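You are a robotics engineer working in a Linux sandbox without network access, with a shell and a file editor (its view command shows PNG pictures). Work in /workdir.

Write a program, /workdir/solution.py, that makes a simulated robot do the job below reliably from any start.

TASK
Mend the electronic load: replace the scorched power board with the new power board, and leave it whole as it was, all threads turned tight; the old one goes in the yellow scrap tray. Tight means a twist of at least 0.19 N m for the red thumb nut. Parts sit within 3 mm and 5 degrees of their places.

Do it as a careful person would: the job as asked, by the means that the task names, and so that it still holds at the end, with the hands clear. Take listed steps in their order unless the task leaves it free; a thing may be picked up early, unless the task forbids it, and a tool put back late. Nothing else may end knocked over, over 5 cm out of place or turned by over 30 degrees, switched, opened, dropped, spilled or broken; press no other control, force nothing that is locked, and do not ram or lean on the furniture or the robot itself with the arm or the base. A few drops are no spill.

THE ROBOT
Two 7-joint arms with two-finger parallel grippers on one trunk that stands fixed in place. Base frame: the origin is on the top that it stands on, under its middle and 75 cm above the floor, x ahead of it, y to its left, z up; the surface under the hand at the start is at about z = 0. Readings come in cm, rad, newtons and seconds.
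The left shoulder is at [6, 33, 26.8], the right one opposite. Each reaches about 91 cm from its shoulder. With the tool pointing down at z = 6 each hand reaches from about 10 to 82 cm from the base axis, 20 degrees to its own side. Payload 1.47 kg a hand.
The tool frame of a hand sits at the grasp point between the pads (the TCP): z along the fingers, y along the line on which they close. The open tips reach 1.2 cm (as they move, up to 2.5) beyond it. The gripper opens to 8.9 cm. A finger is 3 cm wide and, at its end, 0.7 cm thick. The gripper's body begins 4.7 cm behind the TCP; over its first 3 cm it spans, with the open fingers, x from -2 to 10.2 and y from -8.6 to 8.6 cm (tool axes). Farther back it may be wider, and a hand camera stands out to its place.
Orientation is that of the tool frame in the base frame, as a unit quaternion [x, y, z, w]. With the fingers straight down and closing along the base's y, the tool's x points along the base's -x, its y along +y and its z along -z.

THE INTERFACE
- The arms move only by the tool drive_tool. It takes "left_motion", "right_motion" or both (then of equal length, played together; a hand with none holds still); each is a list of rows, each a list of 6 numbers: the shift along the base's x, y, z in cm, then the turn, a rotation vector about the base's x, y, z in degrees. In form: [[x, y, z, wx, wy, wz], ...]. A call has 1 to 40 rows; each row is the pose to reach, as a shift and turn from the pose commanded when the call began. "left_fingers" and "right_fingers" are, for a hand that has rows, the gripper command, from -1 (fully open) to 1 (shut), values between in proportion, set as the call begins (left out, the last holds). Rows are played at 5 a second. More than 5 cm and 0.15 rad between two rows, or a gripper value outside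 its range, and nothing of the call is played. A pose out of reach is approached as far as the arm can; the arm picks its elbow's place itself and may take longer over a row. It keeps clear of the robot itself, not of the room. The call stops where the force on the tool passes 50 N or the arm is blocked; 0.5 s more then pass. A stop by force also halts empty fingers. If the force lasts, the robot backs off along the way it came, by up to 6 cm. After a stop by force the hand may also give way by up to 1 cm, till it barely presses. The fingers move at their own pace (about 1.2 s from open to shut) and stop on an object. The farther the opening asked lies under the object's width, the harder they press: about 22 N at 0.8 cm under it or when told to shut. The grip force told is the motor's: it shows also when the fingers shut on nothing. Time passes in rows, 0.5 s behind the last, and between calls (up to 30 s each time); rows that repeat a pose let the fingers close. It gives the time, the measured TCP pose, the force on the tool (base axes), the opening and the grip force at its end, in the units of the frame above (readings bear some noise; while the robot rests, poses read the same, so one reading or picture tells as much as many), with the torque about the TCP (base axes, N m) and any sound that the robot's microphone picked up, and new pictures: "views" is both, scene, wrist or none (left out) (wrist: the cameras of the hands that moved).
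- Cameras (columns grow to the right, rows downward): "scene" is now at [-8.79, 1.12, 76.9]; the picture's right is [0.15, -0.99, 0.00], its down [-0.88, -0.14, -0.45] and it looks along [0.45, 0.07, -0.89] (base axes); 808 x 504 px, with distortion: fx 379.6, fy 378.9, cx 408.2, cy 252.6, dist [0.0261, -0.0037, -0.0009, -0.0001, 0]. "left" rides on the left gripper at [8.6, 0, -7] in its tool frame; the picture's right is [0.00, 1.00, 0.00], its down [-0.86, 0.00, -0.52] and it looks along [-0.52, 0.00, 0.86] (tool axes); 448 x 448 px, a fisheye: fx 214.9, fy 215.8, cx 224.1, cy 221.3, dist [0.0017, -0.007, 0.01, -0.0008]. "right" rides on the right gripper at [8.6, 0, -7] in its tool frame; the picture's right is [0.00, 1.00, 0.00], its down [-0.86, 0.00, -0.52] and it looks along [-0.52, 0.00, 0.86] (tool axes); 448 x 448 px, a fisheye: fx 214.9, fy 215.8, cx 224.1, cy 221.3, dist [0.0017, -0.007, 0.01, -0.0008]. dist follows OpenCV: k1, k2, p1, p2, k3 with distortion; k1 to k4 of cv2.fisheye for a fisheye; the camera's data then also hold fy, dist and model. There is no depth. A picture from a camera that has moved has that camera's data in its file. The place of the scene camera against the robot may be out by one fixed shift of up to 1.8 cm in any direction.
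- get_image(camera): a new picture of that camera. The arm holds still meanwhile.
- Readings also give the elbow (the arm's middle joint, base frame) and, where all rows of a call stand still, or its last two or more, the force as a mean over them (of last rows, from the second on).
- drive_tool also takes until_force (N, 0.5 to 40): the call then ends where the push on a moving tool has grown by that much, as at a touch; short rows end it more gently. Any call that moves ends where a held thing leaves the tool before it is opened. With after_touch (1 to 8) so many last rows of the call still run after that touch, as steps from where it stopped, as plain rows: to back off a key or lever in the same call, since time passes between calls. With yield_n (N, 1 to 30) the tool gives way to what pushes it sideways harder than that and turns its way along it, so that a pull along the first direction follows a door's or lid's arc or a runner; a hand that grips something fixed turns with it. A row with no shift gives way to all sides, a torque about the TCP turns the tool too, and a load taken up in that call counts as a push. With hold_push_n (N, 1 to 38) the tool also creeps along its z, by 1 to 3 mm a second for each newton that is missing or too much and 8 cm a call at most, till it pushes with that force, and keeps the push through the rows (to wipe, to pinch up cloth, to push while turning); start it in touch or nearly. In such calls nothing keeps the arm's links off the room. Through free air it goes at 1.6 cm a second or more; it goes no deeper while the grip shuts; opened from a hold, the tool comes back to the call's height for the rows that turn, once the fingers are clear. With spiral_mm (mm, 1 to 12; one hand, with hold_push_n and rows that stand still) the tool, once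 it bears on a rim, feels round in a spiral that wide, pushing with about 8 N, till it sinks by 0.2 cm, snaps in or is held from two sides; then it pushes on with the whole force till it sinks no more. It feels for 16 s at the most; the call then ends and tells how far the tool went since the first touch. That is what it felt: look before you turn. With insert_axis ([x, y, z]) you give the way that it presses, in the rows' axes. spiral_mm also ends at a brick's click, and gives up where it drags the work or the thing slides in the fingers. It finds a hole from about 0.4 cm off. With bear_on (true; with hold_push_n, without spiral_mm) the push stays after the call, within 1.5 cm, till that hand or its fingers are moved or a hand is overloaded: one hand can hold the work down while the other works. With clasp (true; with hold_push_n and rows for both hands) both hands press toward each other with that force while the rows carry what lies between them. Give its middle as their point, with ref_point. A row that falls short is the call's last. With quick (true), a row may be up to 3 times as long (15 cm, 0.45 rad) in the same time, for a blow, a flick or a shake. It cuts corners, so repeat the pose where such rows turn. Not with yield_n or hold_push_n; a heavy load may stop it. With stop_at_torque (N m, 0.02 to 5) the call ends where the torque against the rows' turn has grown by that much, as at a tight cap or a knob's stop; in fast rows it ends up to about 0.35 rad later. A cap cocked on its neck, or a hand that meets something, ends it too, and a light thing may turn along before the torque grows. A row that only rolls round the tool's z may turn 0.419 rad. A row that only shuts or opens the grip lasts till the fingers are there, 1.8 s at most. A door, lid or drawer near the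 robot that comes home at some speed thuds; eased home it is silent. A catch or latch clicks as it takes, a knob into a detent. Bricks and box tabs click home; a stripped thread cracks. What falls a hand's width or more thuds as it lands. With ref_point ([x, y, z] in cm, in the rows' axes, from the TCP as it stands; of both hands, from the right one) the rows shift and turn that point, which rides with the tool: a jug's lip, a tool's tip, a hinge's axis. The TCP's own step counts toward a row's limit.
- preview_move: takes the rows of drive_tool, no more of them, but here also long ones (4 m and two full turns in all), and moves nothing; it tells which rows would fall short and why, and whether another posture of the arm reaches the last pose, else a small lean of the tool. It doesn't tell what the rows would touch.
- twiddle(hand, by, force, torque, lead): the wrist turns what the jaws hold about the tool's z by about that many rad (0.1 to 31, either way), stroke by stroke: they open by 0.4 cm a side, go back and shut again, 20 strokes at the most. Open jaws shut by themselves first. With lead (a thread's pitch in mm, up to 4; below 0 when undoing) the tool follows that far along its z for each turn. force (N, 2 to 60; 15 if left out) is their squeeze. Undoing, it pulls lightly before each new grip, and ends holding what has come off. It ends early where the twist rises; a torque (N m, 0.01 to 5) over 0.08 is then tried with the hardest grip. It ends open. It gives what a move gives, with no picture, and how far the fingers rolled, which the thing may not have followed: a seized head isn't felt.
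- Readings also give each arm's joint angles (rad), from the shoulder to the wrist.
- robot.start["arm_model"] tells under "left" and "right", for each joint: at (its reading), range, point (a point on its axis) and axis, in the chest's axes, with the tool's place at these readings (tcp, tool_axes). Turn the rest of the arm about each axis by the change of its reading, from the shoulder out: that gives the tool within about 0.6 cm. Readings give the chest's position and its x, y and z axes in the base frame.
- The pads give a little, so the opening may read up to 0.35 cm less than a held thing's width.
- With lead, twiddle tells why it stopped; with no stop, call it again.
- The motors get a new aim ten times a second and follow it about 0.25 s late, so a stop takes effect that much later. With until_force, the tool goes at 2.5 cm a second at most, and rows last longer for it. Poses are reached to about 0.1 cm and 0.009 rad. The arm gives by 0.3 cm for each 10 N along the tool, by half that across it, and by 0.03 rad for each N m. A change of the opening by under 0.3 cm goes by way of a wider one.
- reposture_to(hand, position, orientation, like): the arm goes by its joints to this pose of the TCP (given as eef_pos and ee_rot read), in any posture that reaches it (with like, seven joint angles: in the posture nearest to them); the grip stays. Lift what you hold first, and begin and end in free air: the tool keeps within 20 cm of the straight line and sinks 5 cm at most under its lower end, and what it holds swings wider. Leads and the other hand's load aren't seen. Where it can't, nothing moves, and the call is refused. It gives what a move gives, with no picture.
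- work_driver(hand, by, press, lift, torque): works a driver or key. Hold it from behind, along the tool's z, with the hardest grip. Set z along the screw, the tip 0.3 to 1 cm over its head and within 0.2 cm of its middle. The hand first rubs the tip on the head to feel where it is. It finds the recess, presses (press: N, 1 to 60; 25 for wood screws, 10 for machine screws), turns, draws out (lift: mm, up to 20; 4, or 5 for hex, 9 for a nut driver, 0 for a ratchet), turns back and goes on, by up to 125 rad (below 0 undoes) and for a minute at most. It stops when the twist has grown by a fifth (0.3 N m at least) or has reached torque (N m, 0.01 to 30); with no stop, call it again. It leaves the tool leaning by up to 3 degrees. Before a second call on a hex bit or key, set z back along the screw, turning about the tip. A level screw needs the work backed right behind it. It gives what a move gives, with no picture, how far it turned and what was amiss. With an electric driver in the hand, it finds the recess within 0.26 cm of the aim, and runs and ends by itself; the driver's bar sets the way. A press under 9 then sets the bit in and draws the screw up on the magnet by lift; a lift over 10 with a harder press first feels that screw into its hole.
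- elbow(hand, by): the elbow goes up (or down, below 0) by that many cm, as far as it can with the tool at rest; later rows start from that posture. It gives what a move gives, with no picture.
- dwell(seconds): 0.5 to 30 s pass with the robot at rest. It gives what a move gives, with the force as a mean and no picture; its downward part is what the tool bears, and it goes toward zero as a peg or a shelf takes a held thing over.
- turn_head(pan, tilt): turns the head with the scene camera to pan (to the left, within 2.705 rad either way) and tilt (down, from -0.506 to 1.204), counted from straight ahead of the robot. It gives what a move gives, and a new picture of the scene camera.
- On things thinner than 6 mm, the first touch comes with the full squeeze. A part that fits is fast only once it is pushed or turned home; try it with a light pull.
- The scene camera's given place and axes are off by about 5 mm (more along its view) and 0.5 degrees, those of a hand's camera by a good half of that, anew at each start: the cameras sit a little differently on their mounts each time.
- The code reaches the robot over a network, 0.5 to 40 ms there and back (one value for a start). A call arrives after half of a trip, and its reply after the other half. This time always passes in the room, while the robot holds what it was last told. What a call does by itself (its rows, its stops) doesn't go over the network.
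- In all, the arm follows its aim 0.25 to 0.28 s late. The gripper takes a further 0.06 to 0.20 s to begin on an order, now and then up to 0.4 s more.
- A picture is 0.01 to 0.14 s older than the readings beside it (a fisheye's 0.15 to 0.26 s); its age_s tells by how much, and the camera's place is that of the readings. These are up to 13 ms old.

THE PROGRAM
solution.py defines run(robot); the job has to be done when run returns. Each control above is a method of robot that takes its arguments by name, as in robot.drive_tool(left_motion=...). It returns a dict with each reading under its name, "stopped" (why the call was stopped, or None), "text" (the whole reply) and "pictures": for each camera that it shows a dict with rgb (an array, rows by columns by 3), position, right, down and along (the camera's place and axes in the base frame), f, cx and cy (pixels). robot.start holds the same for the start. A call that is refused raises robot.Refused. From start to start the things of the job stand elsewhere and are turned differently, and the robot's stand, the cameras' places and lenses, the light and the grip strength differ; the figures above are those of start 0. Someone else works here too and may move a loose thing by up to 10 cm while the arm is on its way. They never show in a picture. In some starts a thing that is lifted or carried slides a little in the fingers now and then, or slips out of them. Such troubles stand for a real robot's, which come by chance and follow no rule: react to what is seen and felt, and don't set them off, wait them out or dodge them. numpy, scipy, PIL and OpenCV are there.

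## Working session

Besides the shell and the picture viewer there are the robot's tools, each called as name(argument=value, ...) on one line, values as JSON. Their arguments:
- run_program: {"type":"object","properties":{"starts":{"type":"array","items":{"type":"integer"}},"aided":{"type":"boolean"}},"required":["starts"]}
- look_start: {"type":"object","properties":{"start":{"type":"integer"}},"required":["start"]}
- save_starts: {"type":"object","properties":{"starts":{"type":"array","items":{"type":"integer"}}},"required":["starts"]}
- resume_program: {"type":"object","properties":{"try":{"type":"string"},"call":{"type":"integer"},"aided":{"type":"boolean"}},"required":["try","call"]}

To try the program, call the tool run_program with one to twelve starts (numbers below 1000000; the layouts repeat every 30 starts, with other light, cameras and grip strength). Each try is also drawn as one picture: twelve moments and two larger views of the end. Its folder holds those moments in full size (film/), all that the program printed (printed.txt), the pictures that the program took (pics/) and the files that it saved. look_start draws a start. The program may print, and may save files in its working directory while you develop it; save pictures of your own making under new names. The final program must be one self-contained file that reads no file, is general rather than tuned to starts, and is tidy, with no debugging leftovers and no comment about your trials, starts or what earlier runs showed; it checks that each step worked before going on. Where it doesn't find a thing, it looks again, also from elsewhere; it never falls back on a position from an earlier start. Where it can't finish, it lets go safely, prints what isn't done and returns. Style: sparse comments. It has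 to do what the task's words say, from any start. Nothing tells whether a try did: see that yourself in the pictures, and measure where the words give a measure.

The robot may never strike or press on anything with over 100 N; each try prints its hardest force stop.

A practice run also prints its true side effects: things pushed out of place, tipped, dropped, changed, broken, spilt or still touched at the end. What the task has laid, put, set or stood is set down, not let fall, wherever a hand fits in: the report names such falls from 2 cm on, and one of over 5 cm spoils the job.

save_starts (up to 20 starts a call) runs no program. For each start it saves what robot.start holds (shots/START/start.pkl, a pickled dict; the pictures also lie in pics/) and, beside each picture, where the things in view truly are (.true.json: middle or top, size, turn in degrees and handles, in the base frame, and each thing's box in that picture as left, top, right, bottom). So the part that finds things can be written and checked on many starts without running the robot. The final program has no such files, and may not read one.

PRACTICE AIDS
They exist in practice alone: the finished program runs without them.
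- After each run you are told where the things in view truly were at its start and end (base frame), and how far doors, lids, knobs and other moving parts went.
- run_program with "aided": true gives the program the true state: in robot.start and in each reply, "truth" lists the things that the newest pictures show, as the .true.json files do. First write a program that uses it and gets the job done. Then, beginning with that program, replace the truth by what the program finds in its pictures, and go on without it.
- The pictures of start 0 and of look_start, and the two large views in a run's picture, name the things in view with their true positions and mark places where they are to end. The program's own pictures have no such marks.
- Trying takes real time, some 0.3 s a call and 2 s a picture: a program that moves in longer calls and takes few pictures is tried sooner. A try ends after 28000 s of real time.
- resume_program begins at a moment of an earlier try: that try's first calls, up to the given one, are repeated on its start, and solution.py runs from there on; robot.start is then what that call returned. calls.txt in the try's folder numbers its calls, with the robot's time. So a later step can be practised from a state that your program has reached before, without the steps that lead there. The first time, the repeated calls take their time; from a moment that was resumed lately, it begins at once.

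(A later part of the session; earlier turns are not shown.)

```bash
cd /workdir; cat src/d_arm.py src/e_bench.py
```

```text
# ---------------------------------------------------------------- the arm

LEFT_FOLDED = (-1.6, -0.08, 1.8, 0.65, 0.0, 2.2, 2.7)
YAW_RANGE = 158


def line(A, B, step):
    count = max(1, math.ceil(norm(B[:3, 3] - A[:3, 3]) / step))
    return [pose(A[:3, 3] + (B[:3, 3] - A[:3, 3]) * (i + 1) / count, B[:3, :3]) for i in range(count)]


def gripper_command(opening):
    return float(np.clip(1 - opening / 4.44, -1, 1))


def rows_from(start, poses):
    rows, before = [], np.zeros(3)
    for T in poses:
        v = rotvec(T[:3, :3] @ start[:3, :3].T)
        before = min(v, v - 360 * v / (norm(v) + 1e-12), key=lambda w: norm(w - before))
        rows.append([*map(float, T[:3, 3] - start[:3, 3]), *map(float, before)])
    return rows


class Arm:
    """The right arm. `aim` is the pose last commanded, `tool` the measured one."""

    def __init__(self, robot):
        self.robot, self.reply = robot, robot.start
        self.shoulder = np.add(robot.start['arm_model']['right']['point'][0], robot.start['chest position'])
        self.aim = self.tool
        self.holding = None

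    def hand(self, side):
        return pose(self.reply[f'{side}_eef_pos'], Rotation.from_quat(self.reply[f'{side}_ee_rot']).as_matrix())

    @property
    def tool(self):
        return self.hand('right')

    @property
    def opening(self):
        return self.reply['right_opening']

    def call(self, name, **arguments):
        self.reply = getattr(self.robot, name)(**arguments)
        return self.reply['stopped']

    def picture(self, camera):
        return self.robot.get_image(camera=camera)['pictures'][camera]

    def fold_left(self):
        """Put the left arm up, out of the way of the right one and of the head's view."""
        for place in (self.hand('left')[:3, 3] * [1, 1, 0] + UP * 40, (38, 25, 44)):
            start = self.hand('left')
            rows = rows_from(start, line(start, pose(place, start[:3, :3]), 3))
            if self.call('drive_tool', left_motion=rows, until_force=15):
                raise Trouble('the left hand met something')
        model, T = self.robot.start['arm_model']['left'], pose(self.robot.start['chest position'])
        for point, axis, at, angle in zip(model['point'], model['axis'], model['at'], LEFT_FOLDED):
            T = T @ twist(np.r_[point, np.array(axis) / norm(axis) * (angle - at)]) @ pose(-np.array(point))
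        T = T @ pose(model['tcp'], np.transpose(model['tool_axes']))
        self.call('reposture_to', hand='left', position=T[:3, 3].tolist(), like=list(LEFT_FOLDED),
                  orientation=Rotation.from_matrix(T[:3, :3]).as_quat().tolist())
        if norm(self.hand('left')[:3, 3] - T[:3, 3]) > 5:
            raise Trouble('the left arm did not fold')

    def middle_yaw(self, T):
        """The yaw at which the last joint stands in the middle of its range."""
        return heading(T[:3, 3] - 15 * T[:3, 2] - self.shoulder) - 180

    def attitude(self, T):
        """The yaw, counted as the last joint has to turn, and the lean as a rotation vector."""
        *_, z, w = Rotation.from_matrix(T[:3, :3] @ DOWN).as_quat()
        yaw = self.middle_yaw(T) + wrap(2 * math.degrees(math.atan2(z, w)) - self.middle_yaw(T))
        return yaw, rotvec(turn('z', -yaw) @ T[:3, :3] @ DOWN)

    def between(self, A, B, step, degrees=8):
        (yaw0, lean0), (yaw1, lean1) = self.attitude(A), self.attitude(B)
        count = math.ceil(max(norm(B[:3, 3] - A[:3, 3]) / step, math.hypot(yaw1 - yaw0, norm(lean1 - lean0)) / degrees, 1))
        return [pose(A[:3, 3] + t * (B[:3, 3] - A[:3, 3]), turn('z', yaw0 + t * (yaw1 - yaw0))
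                     @ Rotation.from_rotvec(lean0 + t * (lean1 - lean0), degrees=True).as_matrix() @ DOWN)
                for t in np.arange(1, count + 1) / count]

    def through(self, stops, step, degrees=8):
        path = [self.aim]
        for stop in stops:
            path += self.between(path[-1], stop, step, degrees)
        return path

    def short_rows(self, poses):
        """The numbers, from 1, of the poses that the arm would not reach if it went through them."""
        try:
            text = self.robot.preview_move(right_motion=rows_from(self.aim, poses))['text']
        except self.robot.Refused:
            return set(range(1, len(poses) + 1))
        if 'fall short' not in text:
            return set()
        return {int(n) for n in re.findall(r'\d+', text.split('(')[0])}

    def play(self, poses, **options):
        """Go through the poses; tells why it stopped early, if it did."""
        while poses:
            start = self.aim
            swept = np.cumsum([norm(rotvec(B[:3, :3] @ A[:3, :3].T)) for A, B in zip([start] + poses, poses[:40])])
            count = max(1, int((swept < 176).sum()))
            stopped = self.call('drive_tool', right_motion=rows_from(start, poses[:count]), **options)
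            self.aim, poses = poses[count - 1], poses[count:]
            if stopped and 'on the row' in stopped:
                way = self.aim[:3, 3] - start[:3, 3]
                self.aim = pose(self.aim[:3, 3] + way * (way @ (self.tool - self.aim)[:3, 3]) / (way @ way), self.aim[:3, :3])
            elif stopped:
                self.aim = self.tool
            if self.holding and (self.opening < self.holding - 0.7 or stopped and 'left the tool' in stopped):
                self.holding = None
                raise Lost('it slipped out of the fingers')
            if stopped:
                return stopped
        return None

    def go(self, poses, **options):
        """Move through free air and come to rest."""
        stopped = self.play(poses + poses[-1:] * 2, **options)
        error = np.r_[(self.tool - self.aim)[:3, 3], np.radians(rotvec(self.tool[:3, :3] @ self.aim[:3, :3].T))]
        note('go', self.aim[:3, 3], round(self.attitude(self.aim)[0]), 'err', error[:3] * 10, np.degrees(error[3:]), stopped)  #dev
        if stopped or norm(error[:3]) > 0.5 or norm(error[3:]) > 0.04:
            self.aim = self.tool
            raise Trouble('the hand did not get where it was sent')
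        # Stops leave the robot's own aim a little unknown; the readings bring it back.
        self.aim = pose(self.aim[:3, 3] + error[:3] / 4, twist(error / 4)[:3, :3] @ self.aim[:3, :3])

    def meets(self, goal, force, step=0.4):
        """Go straight toward a place until the force has grown; tells whether it did."""
        return bool(self.play(line(self.aim, pose(goal[:3, 3], self.aim[:3, :3]), step), until_force=force))

    def rise(self, by, force, step=0.4):
        return self.meets(raised(self.aim, by), force, step)

    def grip(self, opening):
        self.holding = None
        self.play([self.aim], right_fingers=gripper_command(opening))

    def force(self):
        self.call('dwell', seconds=0.5)
        return np.array(self.reply.get('right_mean force', self.reply['right_wrist_force']))


# ---------------------------------------------------------------- the bench

CELL, CORNER, CELLS = 0.25, np.array([-20.0, -50.0]), (440, 480)
CLUTTER, TALL = 5.2, 30.0


def cells(points):
    index = np.rint((np.asarray(points)[..., :2] - CORNER) / CELL).astype(int)
    return tuple(np.moveaxis(np.clip(index, 0, np.array(CELLS) - 1), -1, 0))


def footprint(points):
    mask = np.zeros(CELLS, np.uint8)
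    cv2.fillConvexPoly(mask, cv2.convexHull(np.int32(np.transpose(cells(points)[::-1]))), 1)
    return mask > 0


def grown(heights, by):
    size = 2 * round(by / CELL) + 1
    return cv2.dilate(heights, cv2.getStructuringElement(cv2.MORPH_ELLIPSE, (size, size)))


class Bench:
    """What the head sees of the table: where it is bare, and how high the other things on it may be."""

    def __init__(self, view, things, limbs):
        self.grid = np.dstack([*(np.indices(CELLS) * CELL + CORNER[:, None, None]), np.zeros(CELLS)])
        known, robot = np.zeros((2, *view.table.shape), np.uint8)
        for thing in things:
            for solid in thing.solids:
                hull = cv2.convexHull(np.int32(view.project(apply(thing.pose, solid.corners))))
                cv2.fillConvexPoly(known, hull, 1)
        known = cv2.dilate(known, np.ones((9, 9)))
        for point in np.vstack([np.linspace(a, b, 30) for a, b in limbs]):
            depth = (point - view.camera[:3, 3]) @ view.camera[:3, 2]
            if depth > 10:
                cv2.circle(robot, np.int32(view.project(point)).tolist(), int(9 * view.focal[0] / depth), 1, -1)
        pixels = view.project(self.grid)
        bare = (view.read(view.table, pixels) > 0.5) & view.inside(pixels)
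        other = np.uint8(~bare & (view.read(known, pixels) == 0))
        other = cv2.morphologyEx(other, cv2.MORPH_OPEN, np.ones((5, 5)))
        other = cv2.morphologyEx(other, cv2.MORPH_CLOSE, np.ones((9, 9)))
        self.bare = (other == 0) & (view.read(known, pixels) == 0)
        self.fixed = np.float32(other) * CLUTTER

        # Large pale sheets are leaflets, which stand and lean back.
        pale = np.uint8((view.read(view.pale, pixels) > 0.5) & view.inside(pixels) & (view.read(known | robot, pixels) == 0))
        count, labels, stats, _ = cv2.connectedComponentsWithStats(cv2.morphologyEx(pale, cv2.MORPH_OPEN, np.ones((3, 3))))
        for label in range(1, count):
            if stats[label, cv2.CC_STAT_AREA] * CELL ** 2 > 120:
                sheet = footprint(self.grid[labels == label])
                inward = cv2.distanceTransform(np.uint8(sheet), cv2.DIST_L2, 5) * CELL
                self.fixed = np.maximum(self.fixed, np.float32(sheet) * np.minimum(TALL, 4 * inward + 3))
                self.bare &= ~sheet

    def heights(self, things, clutter=True):
        heights = self.fixed * np.float32(clutter)
        for thing in things:
            for solid in thing.solids:
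                corners = apply(thing.pose, solid.corners)
                np.maximum(heights, corners[:, 2].max(), out=heights, where=footprint(corners))
        return heights


def sunk(heights, points):
    """How far the points would have to rise to be clear."""
    return (heights[cells(points)] - points[..., 2]).max(-1)
```

```bash
cd /workdir; sed -n 1,420p src/f_job.py
```

```text
# ---------------------------------------------------------------- the job

WORK = np.array([26.0, 14.0, 0.0])
OPEN_AIR = [(27, 2, 18), (30, -8, 20), (24, 10, 18)]
LOOK, CARRY = 3.0, 3.6
LEANS = (0, 8, -8, 15, -15, 25, -25)
OFFSETS = (0, 0.6, -0.6, 1.1, -1.1)
TIPPING_OFFSET = -0.35
LOOKOUTS = [(20, 0, 0), (20, 20, 0), (40, 0, 0), (36, 30, 0), (48, 16, 0), (10, 12, 0), (22, -16, 0)]
TIME_LIMIT = 2400
PECKS = [(0, 0)] * 2 + [(r * math.cos(a), r * math.sin(a)) for r, start in ((0.11, 0), (0.2, 0.5))
                        for a in start + np.array([0, 3, 1, 4, 2, 5]) * np.pi / 3]


class Eyes:
    """Where the things are, and how to look for them."""

    def __init__(self, robot):
        self.arm = Arm(robot)
        on_load = [LOAD[0], *walls(4.24, 2.94, 0.3, 4.6, FRAME_TOP), *LOAD[2:]]
        on_tray = [Prism(TRAY[0].outline, 0, TRAY_FLOOR), *walls(6.2, 4.7, 0.3, 0, 2.8)]
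        self.load = Thing('load', [Form(Shape(LOAD, 0.4), 360, solids=on_load)], 0.5)
        self.tray = Thing('scrap tray', [Form(Shape(TRAY, 0.6), 180, solids=on_tray)], 0.4)
        self.old = make_board('scorched board', 'dark', 'dark', 0.35)
        self.new = make_board('new board', 'green', 'yellow', 0.45)
        self.sink = make_plate('heat sink', SINK, 5.2, 1.37, 6.2, 1.0, 0.3)
        self.fan = make_plate('fan', FAN, 8.1, 0.66, 5.0, 1.6, 0.35)
        self.spacers = make_pair('spacer', spacer_forms(), 5.7, 1.6, 0.4)
        self.nuts = make_pair('nut', nut_forms(), 8.4, 0.9, 0.45)
        self.parts = [self.new, self.old, self.sink, *self.spacers, self.fan, *self.nuts]
        for part in self.parts[1:]:
            part.seated = True
        self.held = self.hold = self.width = self.bench = None
        self.mount, self.head_shift = np.eye(4), np.eye(4)

    def standing(self, *but):
        return [t for t in (self.load, self.tray, *self.parts)
                if t.pose is not None and not t.lost and t not in (self.held, *but)]

    def assembly(self):
        """The load with what now sits on its studs."""
        on = [p.moved(part.seat[:3, 3]) for part in self.parts[2:] if part.seated for p in part.shape.prisms if p.facing > 0]
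        return Shape(LOAD + on, 0.6)

    def settle(self, thing, T):
        if thing is self.load:
            for part in self.parts:
                if part.seated:
                    part.pose = T @ (part.seat if thing.pose is None else inv(thing.pose) @ part.pose)
        thing.pose = T if thing.pose is None else thing.alike(T, thing.pose)

    def look(self):
        view = View(self.arm.picture('right'), self.mount)
        view.hand = [(fingers(self.arm.opening) + [PALM], self.arm.tool)]
        return view

    def head_view(self, pan=0.35, down=1.12):
        self.arm.call('turn_head', pan=pan, tilt=down)
        view = View(self.arm.picture('scene'))
        view.camera, view.hand = self.head_shift @ view.camera, []
        return view

    def screen(self, view, *but):
        """Tell the view what may hide things in it."""
        view.blockers = view.hand + [(t.solids, t.pose) for t in self.standing(*but)]
        if self.held and self.held not in but:
            view.blockers.append((self.held.solids, self.arm.tool @ self.hold))

    def is_own(self, thing, T):
        """False where the pose is that of the thing's twin."""
        return all(norm(apply(T, thing.shape.middle) - t.middle()) > 1.3 for t in self.standing(thing) if t.forms is thing.forms)

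    def spot(self, thing, view, centre=None, radius=13):
        """Find a thing in a picture, where it is expected or else round about; tells whether that worked."""
        shape, found = thing.shape, []
        if thing.pose is not None:
            self.screen(view, thing)
            T = refine([view], shape, thing.pose, ON_TABLE, reaches=(8, 5, 3, 2, 2))
            found.append((view.likeness(shape, T) + 0.08, T))
        if not found or found[0][0] < thing.sure + 0.25:
            self.screen(view, thing, *[p for p in self.parts if p.seated and thing is self.load])
            shape = self.assembly() if thing is self.load else shape
            for T in view.guesses(shape, thing.rests(), thing.pose[:3, 3] if centre is None else centre, radius):
                T = refine([view], shape, T, ON_TABLE)
                found.append((view.likeness(shape, T) * self.is_own(thing, T), T))
        likeness, T = max(found, key=lambda f: f[0], default=(0, None))
        note('spot', thing.name, np.array([f[0] for f in found]), T is not None and T[:3, 3], T is not None and round(heading(T[:, 0]), 1), thing.pose is not None and T is not None and round(thing.apart(thing.pose, T), 2))  #dev
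        if likeness < thing.sure:
            return False
        if thing is self.load and thing.pose is not None and thing.apart(thing.pose, T) < 0.15:
            yaw = heading(T[:, 0]) + wrap(heading(thing.pose[:, 0]) - heading(T[:, 0])) / 2
            T = flat(*(T[:3, 3] + thing.pose[:3, 3]) / 2, yaw)
        self.settle(thing, T)
        return True

    def spot_fallen(self, part, views, centre):
        """Find a part that may lie anyhow and on anything; two of the pictures have to agree."""
        ground, found = self.bench.heights(self.standing(part), clutter=False), []
        for view in views:
            self.screen(view, part)
        for form in part.forms:
            rests, spread, levels = form.rests(), ON_LEDGE, [ground]
            if not part.round:
                slopes = [pose(UP, turn(axis, a)) for axis in 'xy' for a in (-20, 20)]
                rests, spread = rests + [T @ slope for T in rests[::2] for slope in slopes], ANYHOW
                levels = [ground * 0, np.minimum(ground, 4.6), grown(ground, 1)]
            for view, level in [(view, level) for view in views[-2:] for level in levels]:
                for T in view.guesses(form.shape, rests, centre, 18, lambda p: level[cells(p)], 3 if part.round else 5):
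                    T = refine([view], form.shape, T, spread, reaches=(8, 5, 3, 2))
                    if view.likeness(form.shape, T) > 0.6 * part.sure and self.is_own(part, T):
                        T = refine(views, form.shape, T, spread, reaches=(8, 5, 3, 2, 2))
                        second, best = sorted(v.likeness(form.shape, T) for v in views)[-2:]
                        found.append((min((best + second) / 2, 1.3 * second), form, T))
        likeness, form, T = max(found, key=lambda f: f[0], default=(0, None, None))
        note('fallen', part.name, [(round(f[0], 2), part.forms.index(f[1])) for f in sorted(found, key=lambda f: -f[0])[:9]], T is not None and (T[:3, 3], round(heading(T[:, 0])), round(tilt(T))))  #dev
        if likeness < part.sure:
            return False
        if tilt(T) < 3:
            T = flat(*T[:2, 3], T[2, 3] * (T[2, 3] > 0.25), heading(T[:, 0]))
        part.form, part.pose, part.lost = form, T, False
        return True

    def check_hold(self, view):
        """Follow the held part if it has slid between the pads."""
        part, tool = self.held, self.arm.tool
        self.screen(view, part)
        pads = tool @ pose(UP * 2)
        kept = refine([view], part.shape, tool @ self.hold, HELD_FAST, pads)
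        slid = refine([view], part.shape, tool @ self.hold, HELD_LOOSE, pads, (10, 6, 4, 2, 2))
        note('hold', part.name, np.array([view.likeness(part.shape, T) for T in (kept, slid)]), (inv(tool) @ slid - self.hold)[:3, 3], rotvec((inv(tool) @ slid @ inv(self.hold))[:3, :3]))  #dev
        if view.likeness(part.shape, slid) > view.likeness(part.shape, kept) + 0.15:
            self.hold = inv(tool) @ slid


class Moves(Eyes):
    """Getting the hand about without touching anything."""

    def hand_points(self, opening, tips=True):
        return undersides(fingers(opening)[0 if tips else 4:] + HOUSING)

    def clear(self, T, opening, heights, tips=True):
        return sunk(heights, apply(T, self.hand_points(opening, tips))) < -0.2

    def detour(self, goal, place):
        return [pose(place, self.arm.aim[:3, :3]), pose(place, goal[:3, :3])]

    def lead_in(self, T):
        """A roomy way to above a pose, for asking what the arm can reach."""
        up = [raised(U, max(0, 18 - U[2, 3])) for U in (self.arm.aim, T)]
        return self.arm.through([up[0], *self.detour(T, OPEN_AIR[0]), up[1]], 25, 80)[1:]

    def in_reach(self, T, above=LOOK):
        if abs(self.arm.attitude(T)[0] - self.arm.middle_yaw(T)) > YAW_RANGE:
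            return False
        path = self.lead_in(T) + [raised(T, above), T]
        return not self.arm.short_rows(path) & {len(path) - 1, len(path)}

    def route(self, stops, heights, points):
        """Rows through the stops, as low as is safe with a part in hand, and the height at which they end."""
        path = self.arm.through(stops, 1.6 if self.held else 2.5)
        given = np.array([T[2, 3] for T in path])
        need = given + [sunk(heights, apply(T, points)) for T in path]
        if need.max() > max(24, need[0] + 2, need[-1] + 2):
            return None
        level = np.r_[max(need[0], given[0]), need[1:-1], max(need[-1], given[-1])]
        level = np.minimum(np.maximum.accumulate(level), np.maximum.accumulate(level[::-1])[::-1])
        if not self.held or len(stops) > 1:
            level = np.maximum(level, given)
        corners = [raised(path[0], level[0] - given[0])]
        for i in range(1, len(path)):
            if min(level[i - 1:i + 1]) < max(need[i - 1:i + 1]) - 0.4:
                low = i - 1 if level[i - 1] < level[i] else i
                corners.append(raised(path[low], max(level[i - 1:i + 1]) - given[low]))
            corners.append(raised(path[i], level[i] - given[i]))
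        return self.arm.through(corners, 2.1 if self.held else 4, 8.3)[1:]

    def travel(self, goal, opening=None):
        """Go to a pose over whatever stands between."""
        arm = self.arm
        heights = np.maximum(grown(self.bench.heights(self.standing()), 1.5) + 1, CARRY)
        points = [self.hand_points(w) for w in {arm.opening, opening or arm.opening}]
        points = np.vstack(points + ([apply(self.hold, self.held.shape.points)] if self.held else []))
        for stops in [[]] + [self.detour(goal, place) for place in OPEN_AIR]:
            rows = self.route(stops + [goal], heights, points)
            if rows and not arm.short_rows(rows[::-max(3, len(rows) // 35 + 1)][::-1] + [goal]):
                break
        else:
            raise Trouble('there is no free way for the hand')
        note('travel', len(stops), len(rows), 'top', round(max(T[2, 3] for T in rows), 1))  #dev
        arm.go(rows, **({} if opening is None else {'right_fingers': gripper_command(opening)}))
        if opening is not None and abs(arm.opening - opening) > 0.3:
            arm.grip(opening)
        if arm.aim[2, 3] > goal[2, 3] + 0.15:
            if arm.meets(goal, 5, 0.5):
                raise Trouble('the hand met something on its way down')
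            arm.go([goal])

    def views_of(self, place, yaws, height):
        """Pictures of a place from above, with the hand turned each way that it can be."""
        heights = grown(self.bench.heights(self.standing()), 1.5)
        inward = (OPEN_AIR[0] - place) * [1, 1, 0]
        inward /= max(norm(inward), 12)
        for count, yaw in enumerate(yaws):
            for shift in (0, 4, 8, 12):
                T = flat(*(place + inward * shift)[:2], height, yaw) @ pose((2, 4.5 * (-1) ** count, 0), DOWN)
                if self.clear(T, 8.8, heights) and self.in_reach(T, 0):
                    self.travel(T, None if self.held else 8.8)
                    yield self.look()
                    break

    def hunt(self, thing):
        """Look for a thing round its last place from several sides, then all over the table."""
        note('hunt', thing.name)  #dev
        for count, place in enumerate([thing.middle(), *np.array(LOOKOUTS, float)]):
            views = []
            for view in self.views_of(place, (-20, -160) if count else (-20, -110, -200, -260, 20), 16):
                views.append(view)
                if not thing.lost and self.spot(thing, view, place, 18):
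                    return
                if thing in self.parts and len(views) > 1 and self.spot_fallen(thing, views, place):
                    return
        raise Trouble(f'the {thing.name} is nowhere to be seen')

    def follow(self, thing, view):
        """Bring a thing's pose up to date; tells whether it was where it was expected."""
        before, here = thing.pose, self.spot(thing, view)
        if not here:
            self.hunt(thing)
        return here and thing.apart(before, thing.pose) < 0.7

    def survey(self):
        """Find the things from the head, calibrate the hand's camera on the load, and map the table."""
        arm = self.arm
        arm.go(arm.through([raised(arm.aim, max(0, 37 - arm.aim[2, 3])), pose((34, -22, 37), DOWN)], 3)[1:])
        arm.fold_left()
        wanted, view = (self.load, self.tray, self.new), None
        for pan, down in ((0.35, 1.12), (0.1, 1.2), (0.6, 1.0), (0.3, 0.9)):
            if any(t.pose is None for t in wanted):
                other = self.head_view(pan, down)
                view = view or other
                for thing in wanted:
                    if thing.pose is None:
                        self.spot(thing, other, WORK, 34)
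        if self.load.pose is None:
            raise Trouble('the load is nowhere to be seen')
        limbs = self.limbs()
        self.bench = Bench(view, self.standing(), limbs)
        seen = self.load.pose
        moved = self.calibrate_hand()
        if not moved:
            self.head_shift = self.load.pose @ inv(seen)
            view.camera = self.head_shift @ view.camera
            for thing in (self.tray, self.new):
                if thing.pose is not None:
                    thing.pose = self.head_shift @ thing.pose
            self.bench = Bench(view, self.standing(), limbs)
        for thing in wanted:
            if thing.pose is None:
                thing.pose = pose(WORK)
                self.hunt(thing)

    def limbs(self):
        start, limbs = self.arm.robot.start, []
        for side in ('left', 'right'):
            shoulder, hand = np.add(start['arm_model'][side]['point'][0], start['chest position']), self.arm.hand(side)
            joints = [shoulder * [1, 1, 0], shoulder, self.arm.reply[f'{side}_elbow'], apply(hand, -24 * UP), hand[:3, 3]]
            limbs += zip(joints, joints[1:])
        return limbs

    def calibrate_hand(self):
        """Tells whether the load was somewhere else than the head saw it."""
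        shape, start = self.assembly(), self.load.pose
        for _ in range(3):
            views, poses = [], []
            for view in self.views_of(apply(self.load.pose, [1, 0, 0]), (10, -10, -60, -100, -140, -180), 15.5):
                view.blockers = view.hand
                tries = view.guesses(shape, [pose(axes=self.load.pose[:3, :3])], self.load.pose[:3, 3], 3.5, count=4)
                tries = [refine([view], shape, T, (1, 1, 1, 0.01, 0.01, 0.05), reaches=(8, 5, 3, 2, 2)) for T in tries]
                T = max(tries, key=lambda T: view.likeness(shape, T), default=None)
                note('cal view', T is not None and round(view.likeness(shape, T), 2))  #dev
                if T is None or view.likeness(shape, T) < 0.55:
                    break
                views.append(view)
                poses.append(T)
            if len(views) >= 3:
                for _ in range(2):
                    mount, T = calibrate(views, shape, poses)
                    poses = [T] * len(views)
                    for view in views:
                        view.camera = view.told @ mount
                note('cal', mount[:3, 3], rotvec(mount[:3, :3]), T[:3, 3], heading(T[:, 0]), np.array([v.likeness(shape, T) for v in views]))  #dev
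                if min(view.likeness(shape, T) for view in views) > 0.5:
                    self.mount = mount
                    self.settle(self.load, T)
                    return self.load.apart(start, T) > 3
            self.hunt(self.load)
        raise Trouble("the hand's camera could not be calibrated")


class Job(Moves):
    """Taking parts and putting them where they belong."""

    def obstacles(self, *but):
        return grown(self.bench.heights(self.standing(*but)), 0.25)

    def lands(self, part, goal, hold, width, heights):
        """Whether the hand can put a part that it holds so at a goal, and let go there."""
        T, on_table = goal @ inv(hold), goal[2, 3] < 0.2
        return (self.clear(T, width + part.slack, heights, on_table)
                and (not part.tipping or self.tipping_spin(part, goal, heights, [0]) is not None)
                and self.in_reach(T, self.drop(part, goal)))

    def drop(self, part, goal):
        return CARRY if goal[2, 3] < 2 else part.depth + 1

    def spins(self, part):
        if part.period:
            return list(part.widths)
        if part.seated:
            return [heading(part.pose[:3, :3].T @ self.load.pose[:3, 1]) + a for a in (180, 0)]
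        return sorted(range(0, 360, 20), key=lambda s: abs(wrap(heading(part.pose[:, 0]) + s + 40)))

    def choose_grasp(self, part, goals, leans):
        """A spin, lean and offset at which the hand can take the part; if there is one, such as serves at a goal too."""
        heights, fallback = self.obstacles(part), None
        for offset in OFFSETS:
            for lean in leans:
                for spin in self.spins(part):
                    T, width = part.pose @ part.grasp(spin, lean, offset), part.width(spin)
                    if self.clear(T, width + part.slack, heights, not part.seated) and self.in_reach(T):
                        hold = inv(part.grasp(spin if part.period else 0, lean, offset))
                        if not goals or any(self.lands(part, goal, hold, width, heights) for goal in goals):
                            return spin, lean, offset
                        fallback = fallback or (spin, lean, offset)
                        if not part.period:
                            break
            if fallback:
                return fallback
        raise Trouble(f'the {part.name} is out of reach')

    def close_on(self, part, choose):
        """Come to the part from above and shut the fingers on it; gives the grasp."""
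        arm = self.arm
        for _ in range(5):
            way = choose()
            note('grasp', part.name, np.array(way))  #dev
            grasp, width = part.grasp(*way), part.width(way[0])
            self.travel(raised(part.pose @ grasp, LOOK), width + part.slack)
            if self.follow(self.load if part.seated else part, self.look()):
                break
        else:
            raise Trouble(f'the {part.name} does not stay in its place')
        target = part.pose @ grasp
        arm.go(arm.between(arm.aim, raised(target, LOOK - 0.5), 2))
        try:
            if arm.meets(target, 5) and (arm.tool - target)[2, 3] > 0.25:
                raise Trouble(f'the fingers met something above the {part.name}')
            self.shut(part, width)
        except Trouble:
            part.lost = not part.seated
            raise
        return way

    def shut(self, part, width):
        self.arm.grip(0)
        if abs(self.arm.opening - width) > 0.3:
            note('opening', self.arm.opening)  #dev
            self.arm.grip(width + part.slack)
            raise Trouble(f'the fingers did not get the {part.name}')

    def have(self, part, spin, *way):
        """The pads have centred the part and turned it square; along them it is where it was seen."""
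        shift = apply(inv(self.arm.tool) @ part.pose, part.pinch) - apply(inv(part.grasp(spin, *way)), part.pinch)
        self.held, self.hold = part, pose(shift * [1, 0, 1]) @ inv(part.grasp(spin if part.period else 0, *way))
        self.width = self.arm.holding = part.width(spin)

    def lift(self, part, goals=(), leans=LEANS):
        if part.seated and part in self.nuts:
            self.unscrew(part)
        else:
            self.have(part, *self.close_on(part, lambda: self.choose_grasp(part, goals, leans)))
        rim = part.seat[2, 3] + part.depth if part.pose[2, 3] > 3 else 0
        top = raised(self.arm.aim, 1 + max(0, rim - apply(part.pose, part.shape.corners)[:, 2].min()))
        part.seated = False
        for _ in range(6):
            if not self.arm.meets(top, 8):
                return
            top = self.give_way() @ top
        raise Trouble(f'the {part.name} is stuck')

    def tipping_spin(self, part, P, heights, spins):
        """A spin of the hand at which there is room to tip a part that lies at P."""
        heights = np.where(heights > 0, heights, -1)
        for spin in spins:
            ends = [P @ part.grasp(spin, lean, TIPPING_OFFSET) for lean in part.tipping[::-1]]
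            if P[2, 3] < 0.2 and all(self.clear(T, part.width(spin) + part.slack, heights) for T in ends):
                if all(self.in_reach(T) for T in ends):
                    return spin
        return None

    def tip_up(self, part):
        """Turn a fallen part a quarter toward upright, after moving it to where there is room for that."""
        def choose():
            spins = range(0, 360, part.period) if part.period else self.spins(part)
            spin = self.tipping_spin(part, part.pose, self.obstacles(part), spins) if part.tipping else None
            if spin is None:
                raise Cramped(f'there is no room to tip the {part.name}')
            return spin, part.tipping[0], TIPPING_OFFSET

        if self.held is part:
            return self.set_down(part)
        try:
            spin, lean, offset = self.close_on(part, choose)
        except Cramped:
            return self.lift(part) if part.tipping else None
        self.have(part, spin, lean, offset)
        goal = part.pose @ part.grasp(spin, part.tipping[1], offset)
        self.arm.rise(1, 8)
```

```bash
cd /workdir; sed -n 421,811p src/f_job.py
```

```text
        self.travel(raised(goal, CARRY - 0.8))
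        self.arm.meets(raised(goal, 0.7), 3)
        self.arm.meets(raised(goal, -0.5), 3, 0.12)
        self.let_go(self.arm.tool @ self.hold)
        part.lost = True

    def take(self, part, goals=(), leans=LEANS):
        for _ in range(9):
            if part.lost:
                self.hunt(part)
            if part.tipping:
                self.tip_up(part)
            elif self.held is not part:
                self.lift(part, goals, leans)
            else:
                return
        raise Trouble(f'the {part.name} cannot be stood upright')

    def give_way(self):
        """A small shift with the sideways push on the tool."""
        push = self.arm.force() * [1, 1, 0]
        return pose(push * 0.05 / max(norm(push), 1.5))

    def height_over(self, goal):
        return (self.arm.tool @ self.hold)[2, 3] - goal[2, 3]

    def lower(self, goal, shift=np.eye(4), careful=()):
        """Lower the held part until it touches, slowly where that is expected; gives its height over the goal."""
        target, rows = shift @ goal @ inv(self.hold), []
        height = self.arm.aim[2, 3] - target[2, 3]
        start = self.arm.aim[:3, 3] - target[:3, 3]
        while height > -0.35:
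            height -= 0.1 if any(-0.35 < height - level < 0.65 for level in (0, *careful)) else 0.35
            rows.append(pose(target[:3, 3] + UP * height + start * [1, 1, 0] * max(0, 1 - len(rows)) / 2, self.arm.aim[:3, :3]))
        touched = self.arm.play(rows, until_force=3)
        note('lower', self.held.name, bool(touched), round(self.height_over(goal), 2), ((self.arm.tool @ self.hold) - goal)[:2, 3] * 10)  #dev
        return self.height_over(goal)

    def let_go(self, T):
        part, self.held = self.held, None
        part.pose = T
        self.arm.grip(self.width + part.slack)
        if self.arm.rise(LOOK, 8, 0.5):
            raise Trouble(f'the fingers caught on the {part.name}')
        self.arm.go([self.arm.aim])

    def first_landing(self, goals):
        heights = self.obstacles()
        return next((goal for goal in goals if self.lands(self.held, goal, self.hold, self.width, heights)), None)

    def spots(self, part, taken, margin):
        """Poses on the bare table with room round them; first those near the load and away from the robot."""
        grid = self.bench.grid[::4, ::4].reshape(-1, 3)
        right, left, mast = (norm(grid[:, :2] - self.arm.shoulder[:2] * side, axis=1) for side in (1, [1, -1], 0))
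        ease = np.min([right - 18, 69 - right, left - 17, mast - 11, grid[:, 0] - 4, self.load.pose[0, 3] + 8 - grid[:, 0]], 0)
        cost = norm(grid - self.load.pose[:3, 3], axis=1) + 3 * np.maximum(5 - ease, 0)
        grid, cost = grid[ease > 0], cost[ease > 0]
        room, found = cv2.distanceTransform(np.uint8(~taken), cv2.DIST_L2, 5) * CELL, []
        spins = (-110, -80, -140, -50, -170) if part.tipping else (0, -45, -90, 45, -135, 90, -180)
        for spin in spins:
            T = flat(0, 0, 0, heading(self.load.pose[:, 0]) + spin)
            fits = room[cells(grid[:, None] + apply(T, part.shape.points))].min(1) > margin * (1.4 if part.round else 1)
            found += [(cost[i] + abs(spin - spins[0]) / 25, pose(grid[i]) @ T) for i in np.flatnonzero(fits)]
        return [T for _, T in sorted(found, key=lambda f: f[0])]

    def arrange(self, parts, taken, heights, margin):
        """A spot for each of the parts, or None."""
        if not parts:
            return {}
        part, tried = parts[0], []
        hold, width = (self.hold, self.width) if part is self.held else (inv(part.grasp(0, 0)), part.width(0))
        for T in self.spots(part, taken, margin):
            if len(tried) < 15 and all(part.apart(T, U) > 4 for U in tried) and self.lands(part, T, hold, width, heights):
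                rest = self.arrange(parts[1:], taken | footprint(apply(T, part.shape.corners)), heights, margin)
                if rest is not None:
                    return {part: T, **rest}
                tried.append(T)
        return None

    def parking(self, part):
        """A spot for the held part that leaves room for the two plates."""
        heights = self.bench.heights(self.standing())
        taken = ~self.bench.bare | (heights > 0)
        taken |= grown(np.uint8(footprint(apply(self.load.pose, self.load.shape.corners))), 1) > 0
        plates = [p for p in (self.sink, self.fan) if p is part or p.seated and self.old.seated and not part.tipping]
        for parts in (plates + [part] * (part not in plates), [part]):
            for margin in (1.5, 0.7):
                spots = self.arrange(parts, taken, grown(heights, 0.25), margin)
                if spots:
                    return spots[part]
        raise Trouble(f'there is no room for the {part.name}')

    def vacant(self, view, part, goal):
        self.screen(view)
        points = self.bench.grid[grown(np.uint8(footprint(apply(goal, part.shape.corners))), 1) > 0]
        points = points[view.seen(points, [])]
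        note('vacant', len(points), len(points) and (view.read(view.table, view.project(points)) < 0.5).mean())  #dev
        return (view.read(view.table, view.project(points)) < 0.5).sum() < 0.25 * len(points) + 10

    def park(self, part):
        self.take(part)
        self.set_down(part)

    def set_down(self, part):
        goal = self.parking(part)
        self.travel(raised(goal @ inv(self.hold), CARRY))
        view = self.look()
        self.check_hold(view)
        if self.vacant(view, part, goal):
            self.arm.go(self.arm.between(self.arm.aim, raised(goal @ inv(self.hold), CARRY - 0.5), 2))
            if self.lower(goal) < 0.45:
                self.let_go(goal)
                self.follow(part, self.look())
                return
        self.bench.bare &= ~footprint(apply(goal, part.shape.corners))
        raise Trouble(f'something is in the way of the {part.name}')

    def tray_goals(self):
        return [self.tray.pose @ flat(0, 0, TRAY_FLOOR, a + b) @ pose((0.7, 0, 0)) for b in (0, 12, -12) for a in (0, 180)]

    def carry(self, part, goals, base):
        """Bring a part to above a goal on a base that may have been moved; gives the goal."""
        self.take(part, goals())
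        for _ in range(4):
            goal = self.first_landing(sorted(goals(), key=lambda T: norm(rotvec(T[:3, :3] @ (self.arm.aim @ self.hold)[:3, :3].T))))
            if goal is None:
                self.set_down(part)
                raise Trouble(f'the {part.name} needs another grip')
            on_base = inv(base.pose) @ goal
            self.travel(raised(goal @ inv(self.hold), self.drop(part, goal)))
            view, hold = self.look(), self.hold
            self.check_hold(view)
            if self.follow(base, view) and part.apart(hold, self.hold) < 0.3:
                return base.pose @ on_base
        raise Trouble(f'the {part.name} could not be lined up')

    def in_tray(self, part):
        return part in self.standing() and (abs(apply(inv(self.tray.pose) @ part.pose, part.shape.corners)) < [6.3, 4.8, 4]).all()

    def scrap(self, part):
        if part.lost:
            self.hunt(part)
        if self.in_tray(part):
            return
        goal = self.carry(part, self.tray_goals, self.tray)
        self.arm.go(self.arm.between(self.arm.aim, raised(goal @ inv(self.hold), CARRY - 0.3), 2))
        if self.lower(goal) > 0.6:
            raise Trouble(f'the {part.name} does not go into the tray')
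        self.let_go(goal)
        self.follow(part, self.look())
        if not self.in_tray(part):
            raise Trouble(f'the {part.name} is not in the tray')

    def seat_goals(self, part):
        return [self.load.pose @ part.seat @ flat(0, 0, 0, spin) for spin in ((0,) if part.period else (-90, 90))]

    def pecks(self, part, goal):
        """Hold the part just over its place, a little differently each time; gives the goal and the shift."""
        on_load = inv(self.load.pose) @ goal
        for count, (x, y) in enumerate(PECKS):
            if count:
                self.arm.rise(part.depth + (0.3 if count % 4 != 1 else 1) - self.height_over(goal), 10)
            if count % 4 == 1:
                self.arm.go([self.arm.aim])
                view = self.look()
                self.check_hold(view)
                if not self.follow(self.load, view):
                    break
                goal = self.load.pose @ on_load
            shift = pose((x, y, 0))
            self.arm.go(self.arm.between(self.arm.aim, raised(shift @ goal @ inv(self.hold), part.depth + 0.3), 2))
            yield goal, shift
        raise Trouble(f'the {part.name} does not go onto its place')

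    def fit(self, part):
        """Put a part on its seat, over the studs or into the frame."""
        for goal, shift in self.pecks(part, self.carry(part, lambda: self.seat_goals(part), self.load)):
            for _ in range(6):
                height = self.lower(goal, shift, [part.depth])
                if not 0.18 < height < part.depth - 0.4:
                    break
                shift = self.give_way() @ shift
            if height <= 0.18:
                break
        part.seated = True
        self.let_go(goal)
        self.confirm(part)

    def misplacement(self, part, view):
        """How far from its seat the picture shows a part."""
        self.screen(view, part)
        seat = self.load.pose @ part.seat
        T = refine([view], part.shape, seat, ON_SEAT)
        note('seat', part.name, round(view.likeness(part.shape, T), 2), (inv(seat) @ T)[:3, 3], rotvec((inv(seat) @ T)[:3, :3]))  #dev
        return part.apart(seat, T) if view.likeness(part.shape, T) > part.sure * 0.7 else math.inf

    def confirm(self, part):
        view = self.look()
        if self.follow(self.load, view) and self.misplacement(part, view) < 0.3:
            return
        for view in self.views_of(part.middle(), (0, -90, -180), 15):
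            if self.follow(self.load, view) and self.misplacement(part, view) < 0.3:
                return
        part.seated, part.lost = False, True
        raise Trouble(f'the {part.name} is not on its seat')

    def arc(self, nut):
        """The lean of the hand, and the lowest and highest spin about the stud, for its strokes."""
        arm, seat = self.arm, self.load.pose @ nut.seat
        heights, best = self.obstacles(nut), (0, 0, 0)
        middle = arm.middle_yaw(seat @ nut.grasp(0, 0)) - heading(seat[:, 0])
        spins = middle + np.arange(-144, 145, 12.0)
        for lean in (0, 6, 10, 14):
            poses = [seat @ nut.grasp(spin, lean) for spin in spins]
            lead = self.lead_in(poses[12]) + poses[12:0:-4]
            short = arm.short_rows(lead + [raised(T, LOOK) for T in poses])
            free = [len(lead) + i + 1 not in short and self.clear(T, 3.5, heights, False) for i, T in enumerate(poses)]
            for high in range(len(spins) - 1, -1, -1):
                low = high
                while free[high] and low > 0 and free[low - 1]:
                    low -= 1
                if spins[high] - spins[low] > best[2] - best[1] + 1:
                    best = lean, spins[low], spins[high]
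            if best[2] - best[1] > 130:
                break
        note('arc', nut.name, np.array(best))  #dev
        if best[2] - best[1] < 45:
            raise Trouble(f'the {nut.name} is out of reach')
        return best

    def swing(self, centre, degrees, climb):
        """Rows that turn the hand about an upright axis."""
        start = self.arm.aim
        count = max(1, math.ceil(abs(degrees) / (21 if tilt(start @ pose(axes=DOWN)) < 0.6 else 8)))
        return [flat(*centre[:2], climb * t, degrees * t) @ flat(*-centre[:2]) @ start for t in np.arange(1, count + 1) / count]

    def stroke(self, centre, degrees, climb, **options):
        return self.arm.play(self.swing(centre, degrees, climb), **options)

    def regrip(self, nut, spin, lean):
        """Open, turn back to the given spin, and shut on the nut again."""
        arm, target = self.arm, nut.pose @ nut.grasp(spin, lean)
        rows = self.swing(nut.pose[:3, 3], arm.attitude(target)[0] - arm.attitude(arm.aim)[0], 0)
        arm.grip(nut.width(0) + nut.slack)
        arm.go(rows + arm.between(rows[-1], target, 1))
        self.shut(nut, nut.width(0))

    def on_thread(self):
        return self.arm.rise(0.5, 4, 0.1)

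    def grip_on_stud(self, nut, end):
        arcs = []

        def choose():
            nut.pose = raised(self.load.pose @ nut.seat, nut.pose[2, 3] - nut.seat[2, 3])
            arcs.append(self.arc(nut))
            return arcs[-1][end], arcs[-1][0]

        self.close_on(nut, choose)
        return arcs[-1]

    def unscrew(self, nut):
        lean, low, high = self.grip_on_stud(nut, 1)
        climb = THREAD_PITCH * (high - low) / 360
        for _ in range(math.ceil(1.6 * nut.depth / climb)):
            self.have(nut, low, lean)
            self.held = self.arm.holding = None
            if self.stroke(nut.pose[:3, 3], high - low, climb):
                raise Trouble(f'the {nut.name} does not turn')
            nut.pose = raised(nut.pose, climb)
            if not self.on_thread():
                self.held, self.arm.holding = nut, self.width
                note('free', nut.pose[2, 3])  #dev
                return
            self.regrip(nut, low, lean)
        raise Trouble(f'the {nut.name} does not come off')

    def start_thread(self, nut):
        lean, low, high = self.arc(nut)
        climb = THREAD_PITCH * (high - low) / 360
        self.take(nut, (), (lean, *LEANS))
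        goal = self.carry(nut, lambda: [self.load.pose @ nut.seat @ flat(0, 0, 0, high)], self.load)
        for goal, shift in self.pecks(nut, goal):
            if nut.apart(self.hold, inv(nut.grasp(0, lean))) > 0.4 or norm(rotvec((self.hold @ nut.grasp(0, lean))[:3, :3])) > 5:
                self.set_down(nut)
                raise Trouble(f'the {nut.name} needs another grip')
            self.arm.rise(-0.7, 3, 0.1)
            height, centre = self.height_over(goal), (shift @ goal)[:3, 3]
            note('touch', round(height, 2), ((self.arm.tool @ self.hold) - goal)[:2, 3] * 10)  #dev
            if abs(height - nut.depth + 0.05) > 0.25:
                continue
            before = self.arm.attitude(self.arm.aim)[0]
            cocked = self.stroke(centre, low - high, -climb - 0.03, stop_at_torque=0.15)
            if not cocked and self.on_thread():
                self.held, nut.seated = None, True
                nut.pose = raised(self.load.pose @ nut.seat, height - climb)
                self.regrip(nut, high, lean)
                return lean, low, high
            self.stroke(centre, before - self.arm.attitude(self.arm.aim)[0], climb)

    def screw_on(self, nut):
        arm, snugs = self.arm, 0
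        lean, low, high = self.grip_on_stud(nut, 2) if nut.seated else self.start_thread(nut)
        for _ in range(math.ceil(1.5 * nut.depth / THREAD_PITCH * 360 / (high - low)) + 3):
            before = arm.attitude(arm.aim)[0]
            snug = self.stroke(nut.pose[:3, 3], low - high, THREAD_PITCH * (low - high) / 360, stop_at_torque=0.12)
            climb = THREAD_PITCH * (arm.attitude(arm.aim)[0] - before) / 360
            nut.pose = raised(nut.pose, max(climb, nut.seat[2, 3] - nut.pose[2, 3]))
            note('stroke', round(nut.pose[2, 3], 3), snug and snug[:70], arm.reply['right_wrist_force'], arm.reply['right_ft_torque'])  #dev
            self.regrip(nut, high, lean)
            if snug or nut.pose[2, 3] < nut.seat[2, 3] + 0.01:
                if self.tighten(nut):
                    self.held, self.width = nut, nut.width(0)
                    self.let_go(self.load.pose @ nut.seat)
                    return self.confirm(nut)
                snugs += 1
                if snugs > 3:
                    break
                self.regrip(nut, high, lean)
        raise Trouble(f'the {nut.name} does not get tight')

    def tighten(self, nut):
        """Turn on in small steps, reading the twist before the pads creep; tells whether it got high enough."""
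        twists = [0.0] * 3
        while len(twists) < 16 and np.mean(twists[-3:]) < TIGHT:
            self.stroke(nut.pose[:3, 3], -4, 0)
            twists.append(self.arm.reply['right_ft_torque'][2])
        note('twists', np.array(twists[3:]), self.arm.reply['right_grip_force'])  #dev
        return np.mean(twists[-3:]) >= TIGHT or np.convolve(twists, np.ones(4) / 4).max() > TIGHT_ENOUGH

    def recover(self):
        """Get the hand clear after a step has failed."""
        arm = self.arm
        if self.held and not arm.holding:
            part, self.held = self.held, None
            part.pose, part.seated, part.lost = arm.tool @ self.hold, False, True
        if not self.held and arm.opening < 3.4:
            arm.grip(3.4)
        if arm.aim[2, 3] < 15:
            arm.rise(LOOK, 10)

    def insist(self, step, part):
        for attempt in range(6):
            if self.arm.reply['clock'] > TIME_LIMIT:
                break
            try:
                if attempt:
                    self.recover()
                return step(part)
            except (Trouble, self.arm.robot.Refused) as trouble:
                print(f'{part.name}: {trouble}')
                note('TROUBLE', part.name, trouble)  #dev
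        raise Trouble(f'gave up on the {part.name}')

    def steps(self):
        return ([(f'take off the {p.name}', self.park, p) for p in (*self.nuts, self.fan, *self.spacers, self.sink)]
                + [('put the scorched board in the tray', self.scrap, self.old)]
                + [(f'fit the {p.name}', self.fit, p) for p in (self.new, self.sink, *self.spacers[::-1], self.fan)]
                + [(f'screw on the {p.name}', self.screw_on, p) for p in self.nuts[::-1]])

    def withdraw(self):
        self.recover()
        if self.held:
            try:
                self.set_down(self.held)
            except Trouble:
                self.recover()
        if self.held:
            self.arm.rise(-self.arm.aim[2, 3], 3, 0.3)
            self.let_go(self.arm.tool @ self.hold)
        self.travel(pose(OPEN_AIR[1], DOWN), 8.8)


def run(robot):
    job = Job(robot)
    steps = job.steps()
    JOB.append(job)  #dev
    try:
        job.survey()
        while steps:
            note('STEP', steps[0][0])  #dev
            job.insist(*steps[0][1:])
            steps.pop(0)
        print('The load is mended.')
    except (Trouble, robot.Refused) as trouble:
        print(f'Stopped: {trouble}. Not done: {", ".join(step[0] for step in steps)}.')
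    try:
        if job.bench:
            job.withdraw()
    except (Trouble, robot.Refused) as trouble:
        print(f'The hand could not withdraw: {trouble}.')
```

```bash
cd /workdir; for s in 33 38; do echo == $s; grep -v " go \[" runs/016_start$s/notes.txt | cut -c1-190 | grep -n -B14 -A4 -m2 TROUBLE; done
```

```text
== 33
96- 255   23  378.8 lower heat sink True -0.01 [-0.34  0.5 ]
97- 259   23  382.5 TRUE [(off,scraptray,([-2.13,-1.96,-0.]),-90,0),(off,newboard,([-0.22,-0.69,-0.03]),0,0)]
98- 259   24  382.5 spot heat sink [0.47 0.09 0.1  0.1  0.12 0.09 0.2 ] [12.98 12.03 -0.  ] -0.9 0.11
99- 259   24  382.5 STEP put the scorched board in the tray
100- 261   24  382.5 grasp scorched board [0 0 0]
101- 262   24  382.5 travel 0 11 top 10.8
102- 264   24  386.8 TRUE [(off,scraptray,([-2.13,-1.96,-0.]),-90,0),(off,newboard,([-0.22,-0.69,-0.03]),0,0)]
103- 264   25  386.8 spot load [0.95] [36.08 18.98  0.  ] -0.2 0.06
104- 270   25  392.5 travel 0 9 top 9.2
105- 274   25  397.6 TRUE [(off,scraptray,([-2.13,-1.96,-0.]),-90,0),(off,newboard,([-0.22,-0.69,-0.03]),0,0),(HELD,scorchedboard,([0.06,-0.01,-0.04]),0,0,0)]
106- 274   26  397.6 hold scorched board [0.52 0.46] [-0.08  0.   -0.14] [-0.01 -3.08  0.03]
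107- 274   26  397.6 spot scrap tray [0.59 0.74 0.83 0.5  0.79 0.51 0.41] [24.93 15.14 -0.  ] 10.1 3.17
108- 277   26  397.6 travel 0 21 top 9.1
109- 278   26  402.5 ODD [('right hand out of reach, approached as far as the arm can', 'row 18 (row 18: the arm would meet the other arm; short by 1.2 cm and 0.157 rad)')]
110: 278   26  402.5 TROUBLE scorched board the hand did not get where it was sent
111- 279   26  403.2 ODD [('right hand out of reach, approached as far as the arm can', 'row 1 (row 1: the arm would meet the other arm; short by 0.4 cm and 0.0 rad)')]
112- 282   26  403.2 travel 0 7 top 9.8
113: 283   26  406.2 TROUBLE scorched board the hand did not get where it was sent
114- 287   26  408.3 travel 0 2 top 6.7
115- 289   26  409.8 TRUE [(off,scraptray,([-2.03,1.16,0.]),-89,0),(off,newboard,([-0.22,-0.69,-0.03]),0,0),(HELD,scorchedboard,([0.06,0.04,-0.71]),1,11,0),(off,rightspacer,([0.65,0.72,-0.4]),0,
116- 289   27  409.8 hold scorched board [0.32 0.42] [-0.15  0.    0.61] [-0.04  6.76  0.05]
117- 289   27  409.8 vacant 473 0.004228329809725159
== 38
62- 209   16  319.9 TRUE [(HELD,leftspacer,([0.07,-0.04,-0.05]),0,0,0)]
63- 209   17  319.9 hold left spacer [0.3  0.42] [ 0.15 -0.01 -0.15] [ 0.   -2.49  0.  ]
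64- 209   17  319.9 vacant 216 0.0
65- 211   17  324.5 lower left spacer True -0.04 [ 0.29 -0.3 ]
66- 215   18  328.5 spot left spacer [0.84] [28.88  0.98 -0.  ] -0.5 0.12
67- 215   18  328.5 STEP take off the right spacer
68- 216   18  328.5 grasp right spacer [270.   0.   0.]
69- 217   18  328.5 travel 0 15 top 12.7
70- 221   19  334.7 spot load [0.93] [35.93 18.92  0.  ] -0.1 0.05
71- 228   19  342.1 travel 0 19 top 13.6
72- 230   19  347.2 TRUE [(HELD,rightspacer,([0.06,0.04,0.02]),0,0,0)]
73- 230   20  347.2 hold right spacer [0.15 0.33] [ 0.57 -0.   -0.7 ] [-0.01 -5.46  0.  ]
74- 230   20  347.2 vacant 218 0.0
75- 232   20  350.6 lower right spacer True 0.79 [0.04 0.29]
76: 232   20  350.6 TROUBLE right spacer something is in the way of the right spacer
77: 263   20  352.9 TROUBLE right spacer there is no room for the right spacer
78- 294   20  448.6 TROUBLE right spacer there is no room for the right spacer
79- 325   20  546.2 TROUBLE right spacer there is no room for the right spacer
80- 356   20  653.8 TROUBLE right spacer there is no room for the right spacer
81- 386   20  653.8 TROUBLE right spacer there is no room for the right spacer
```

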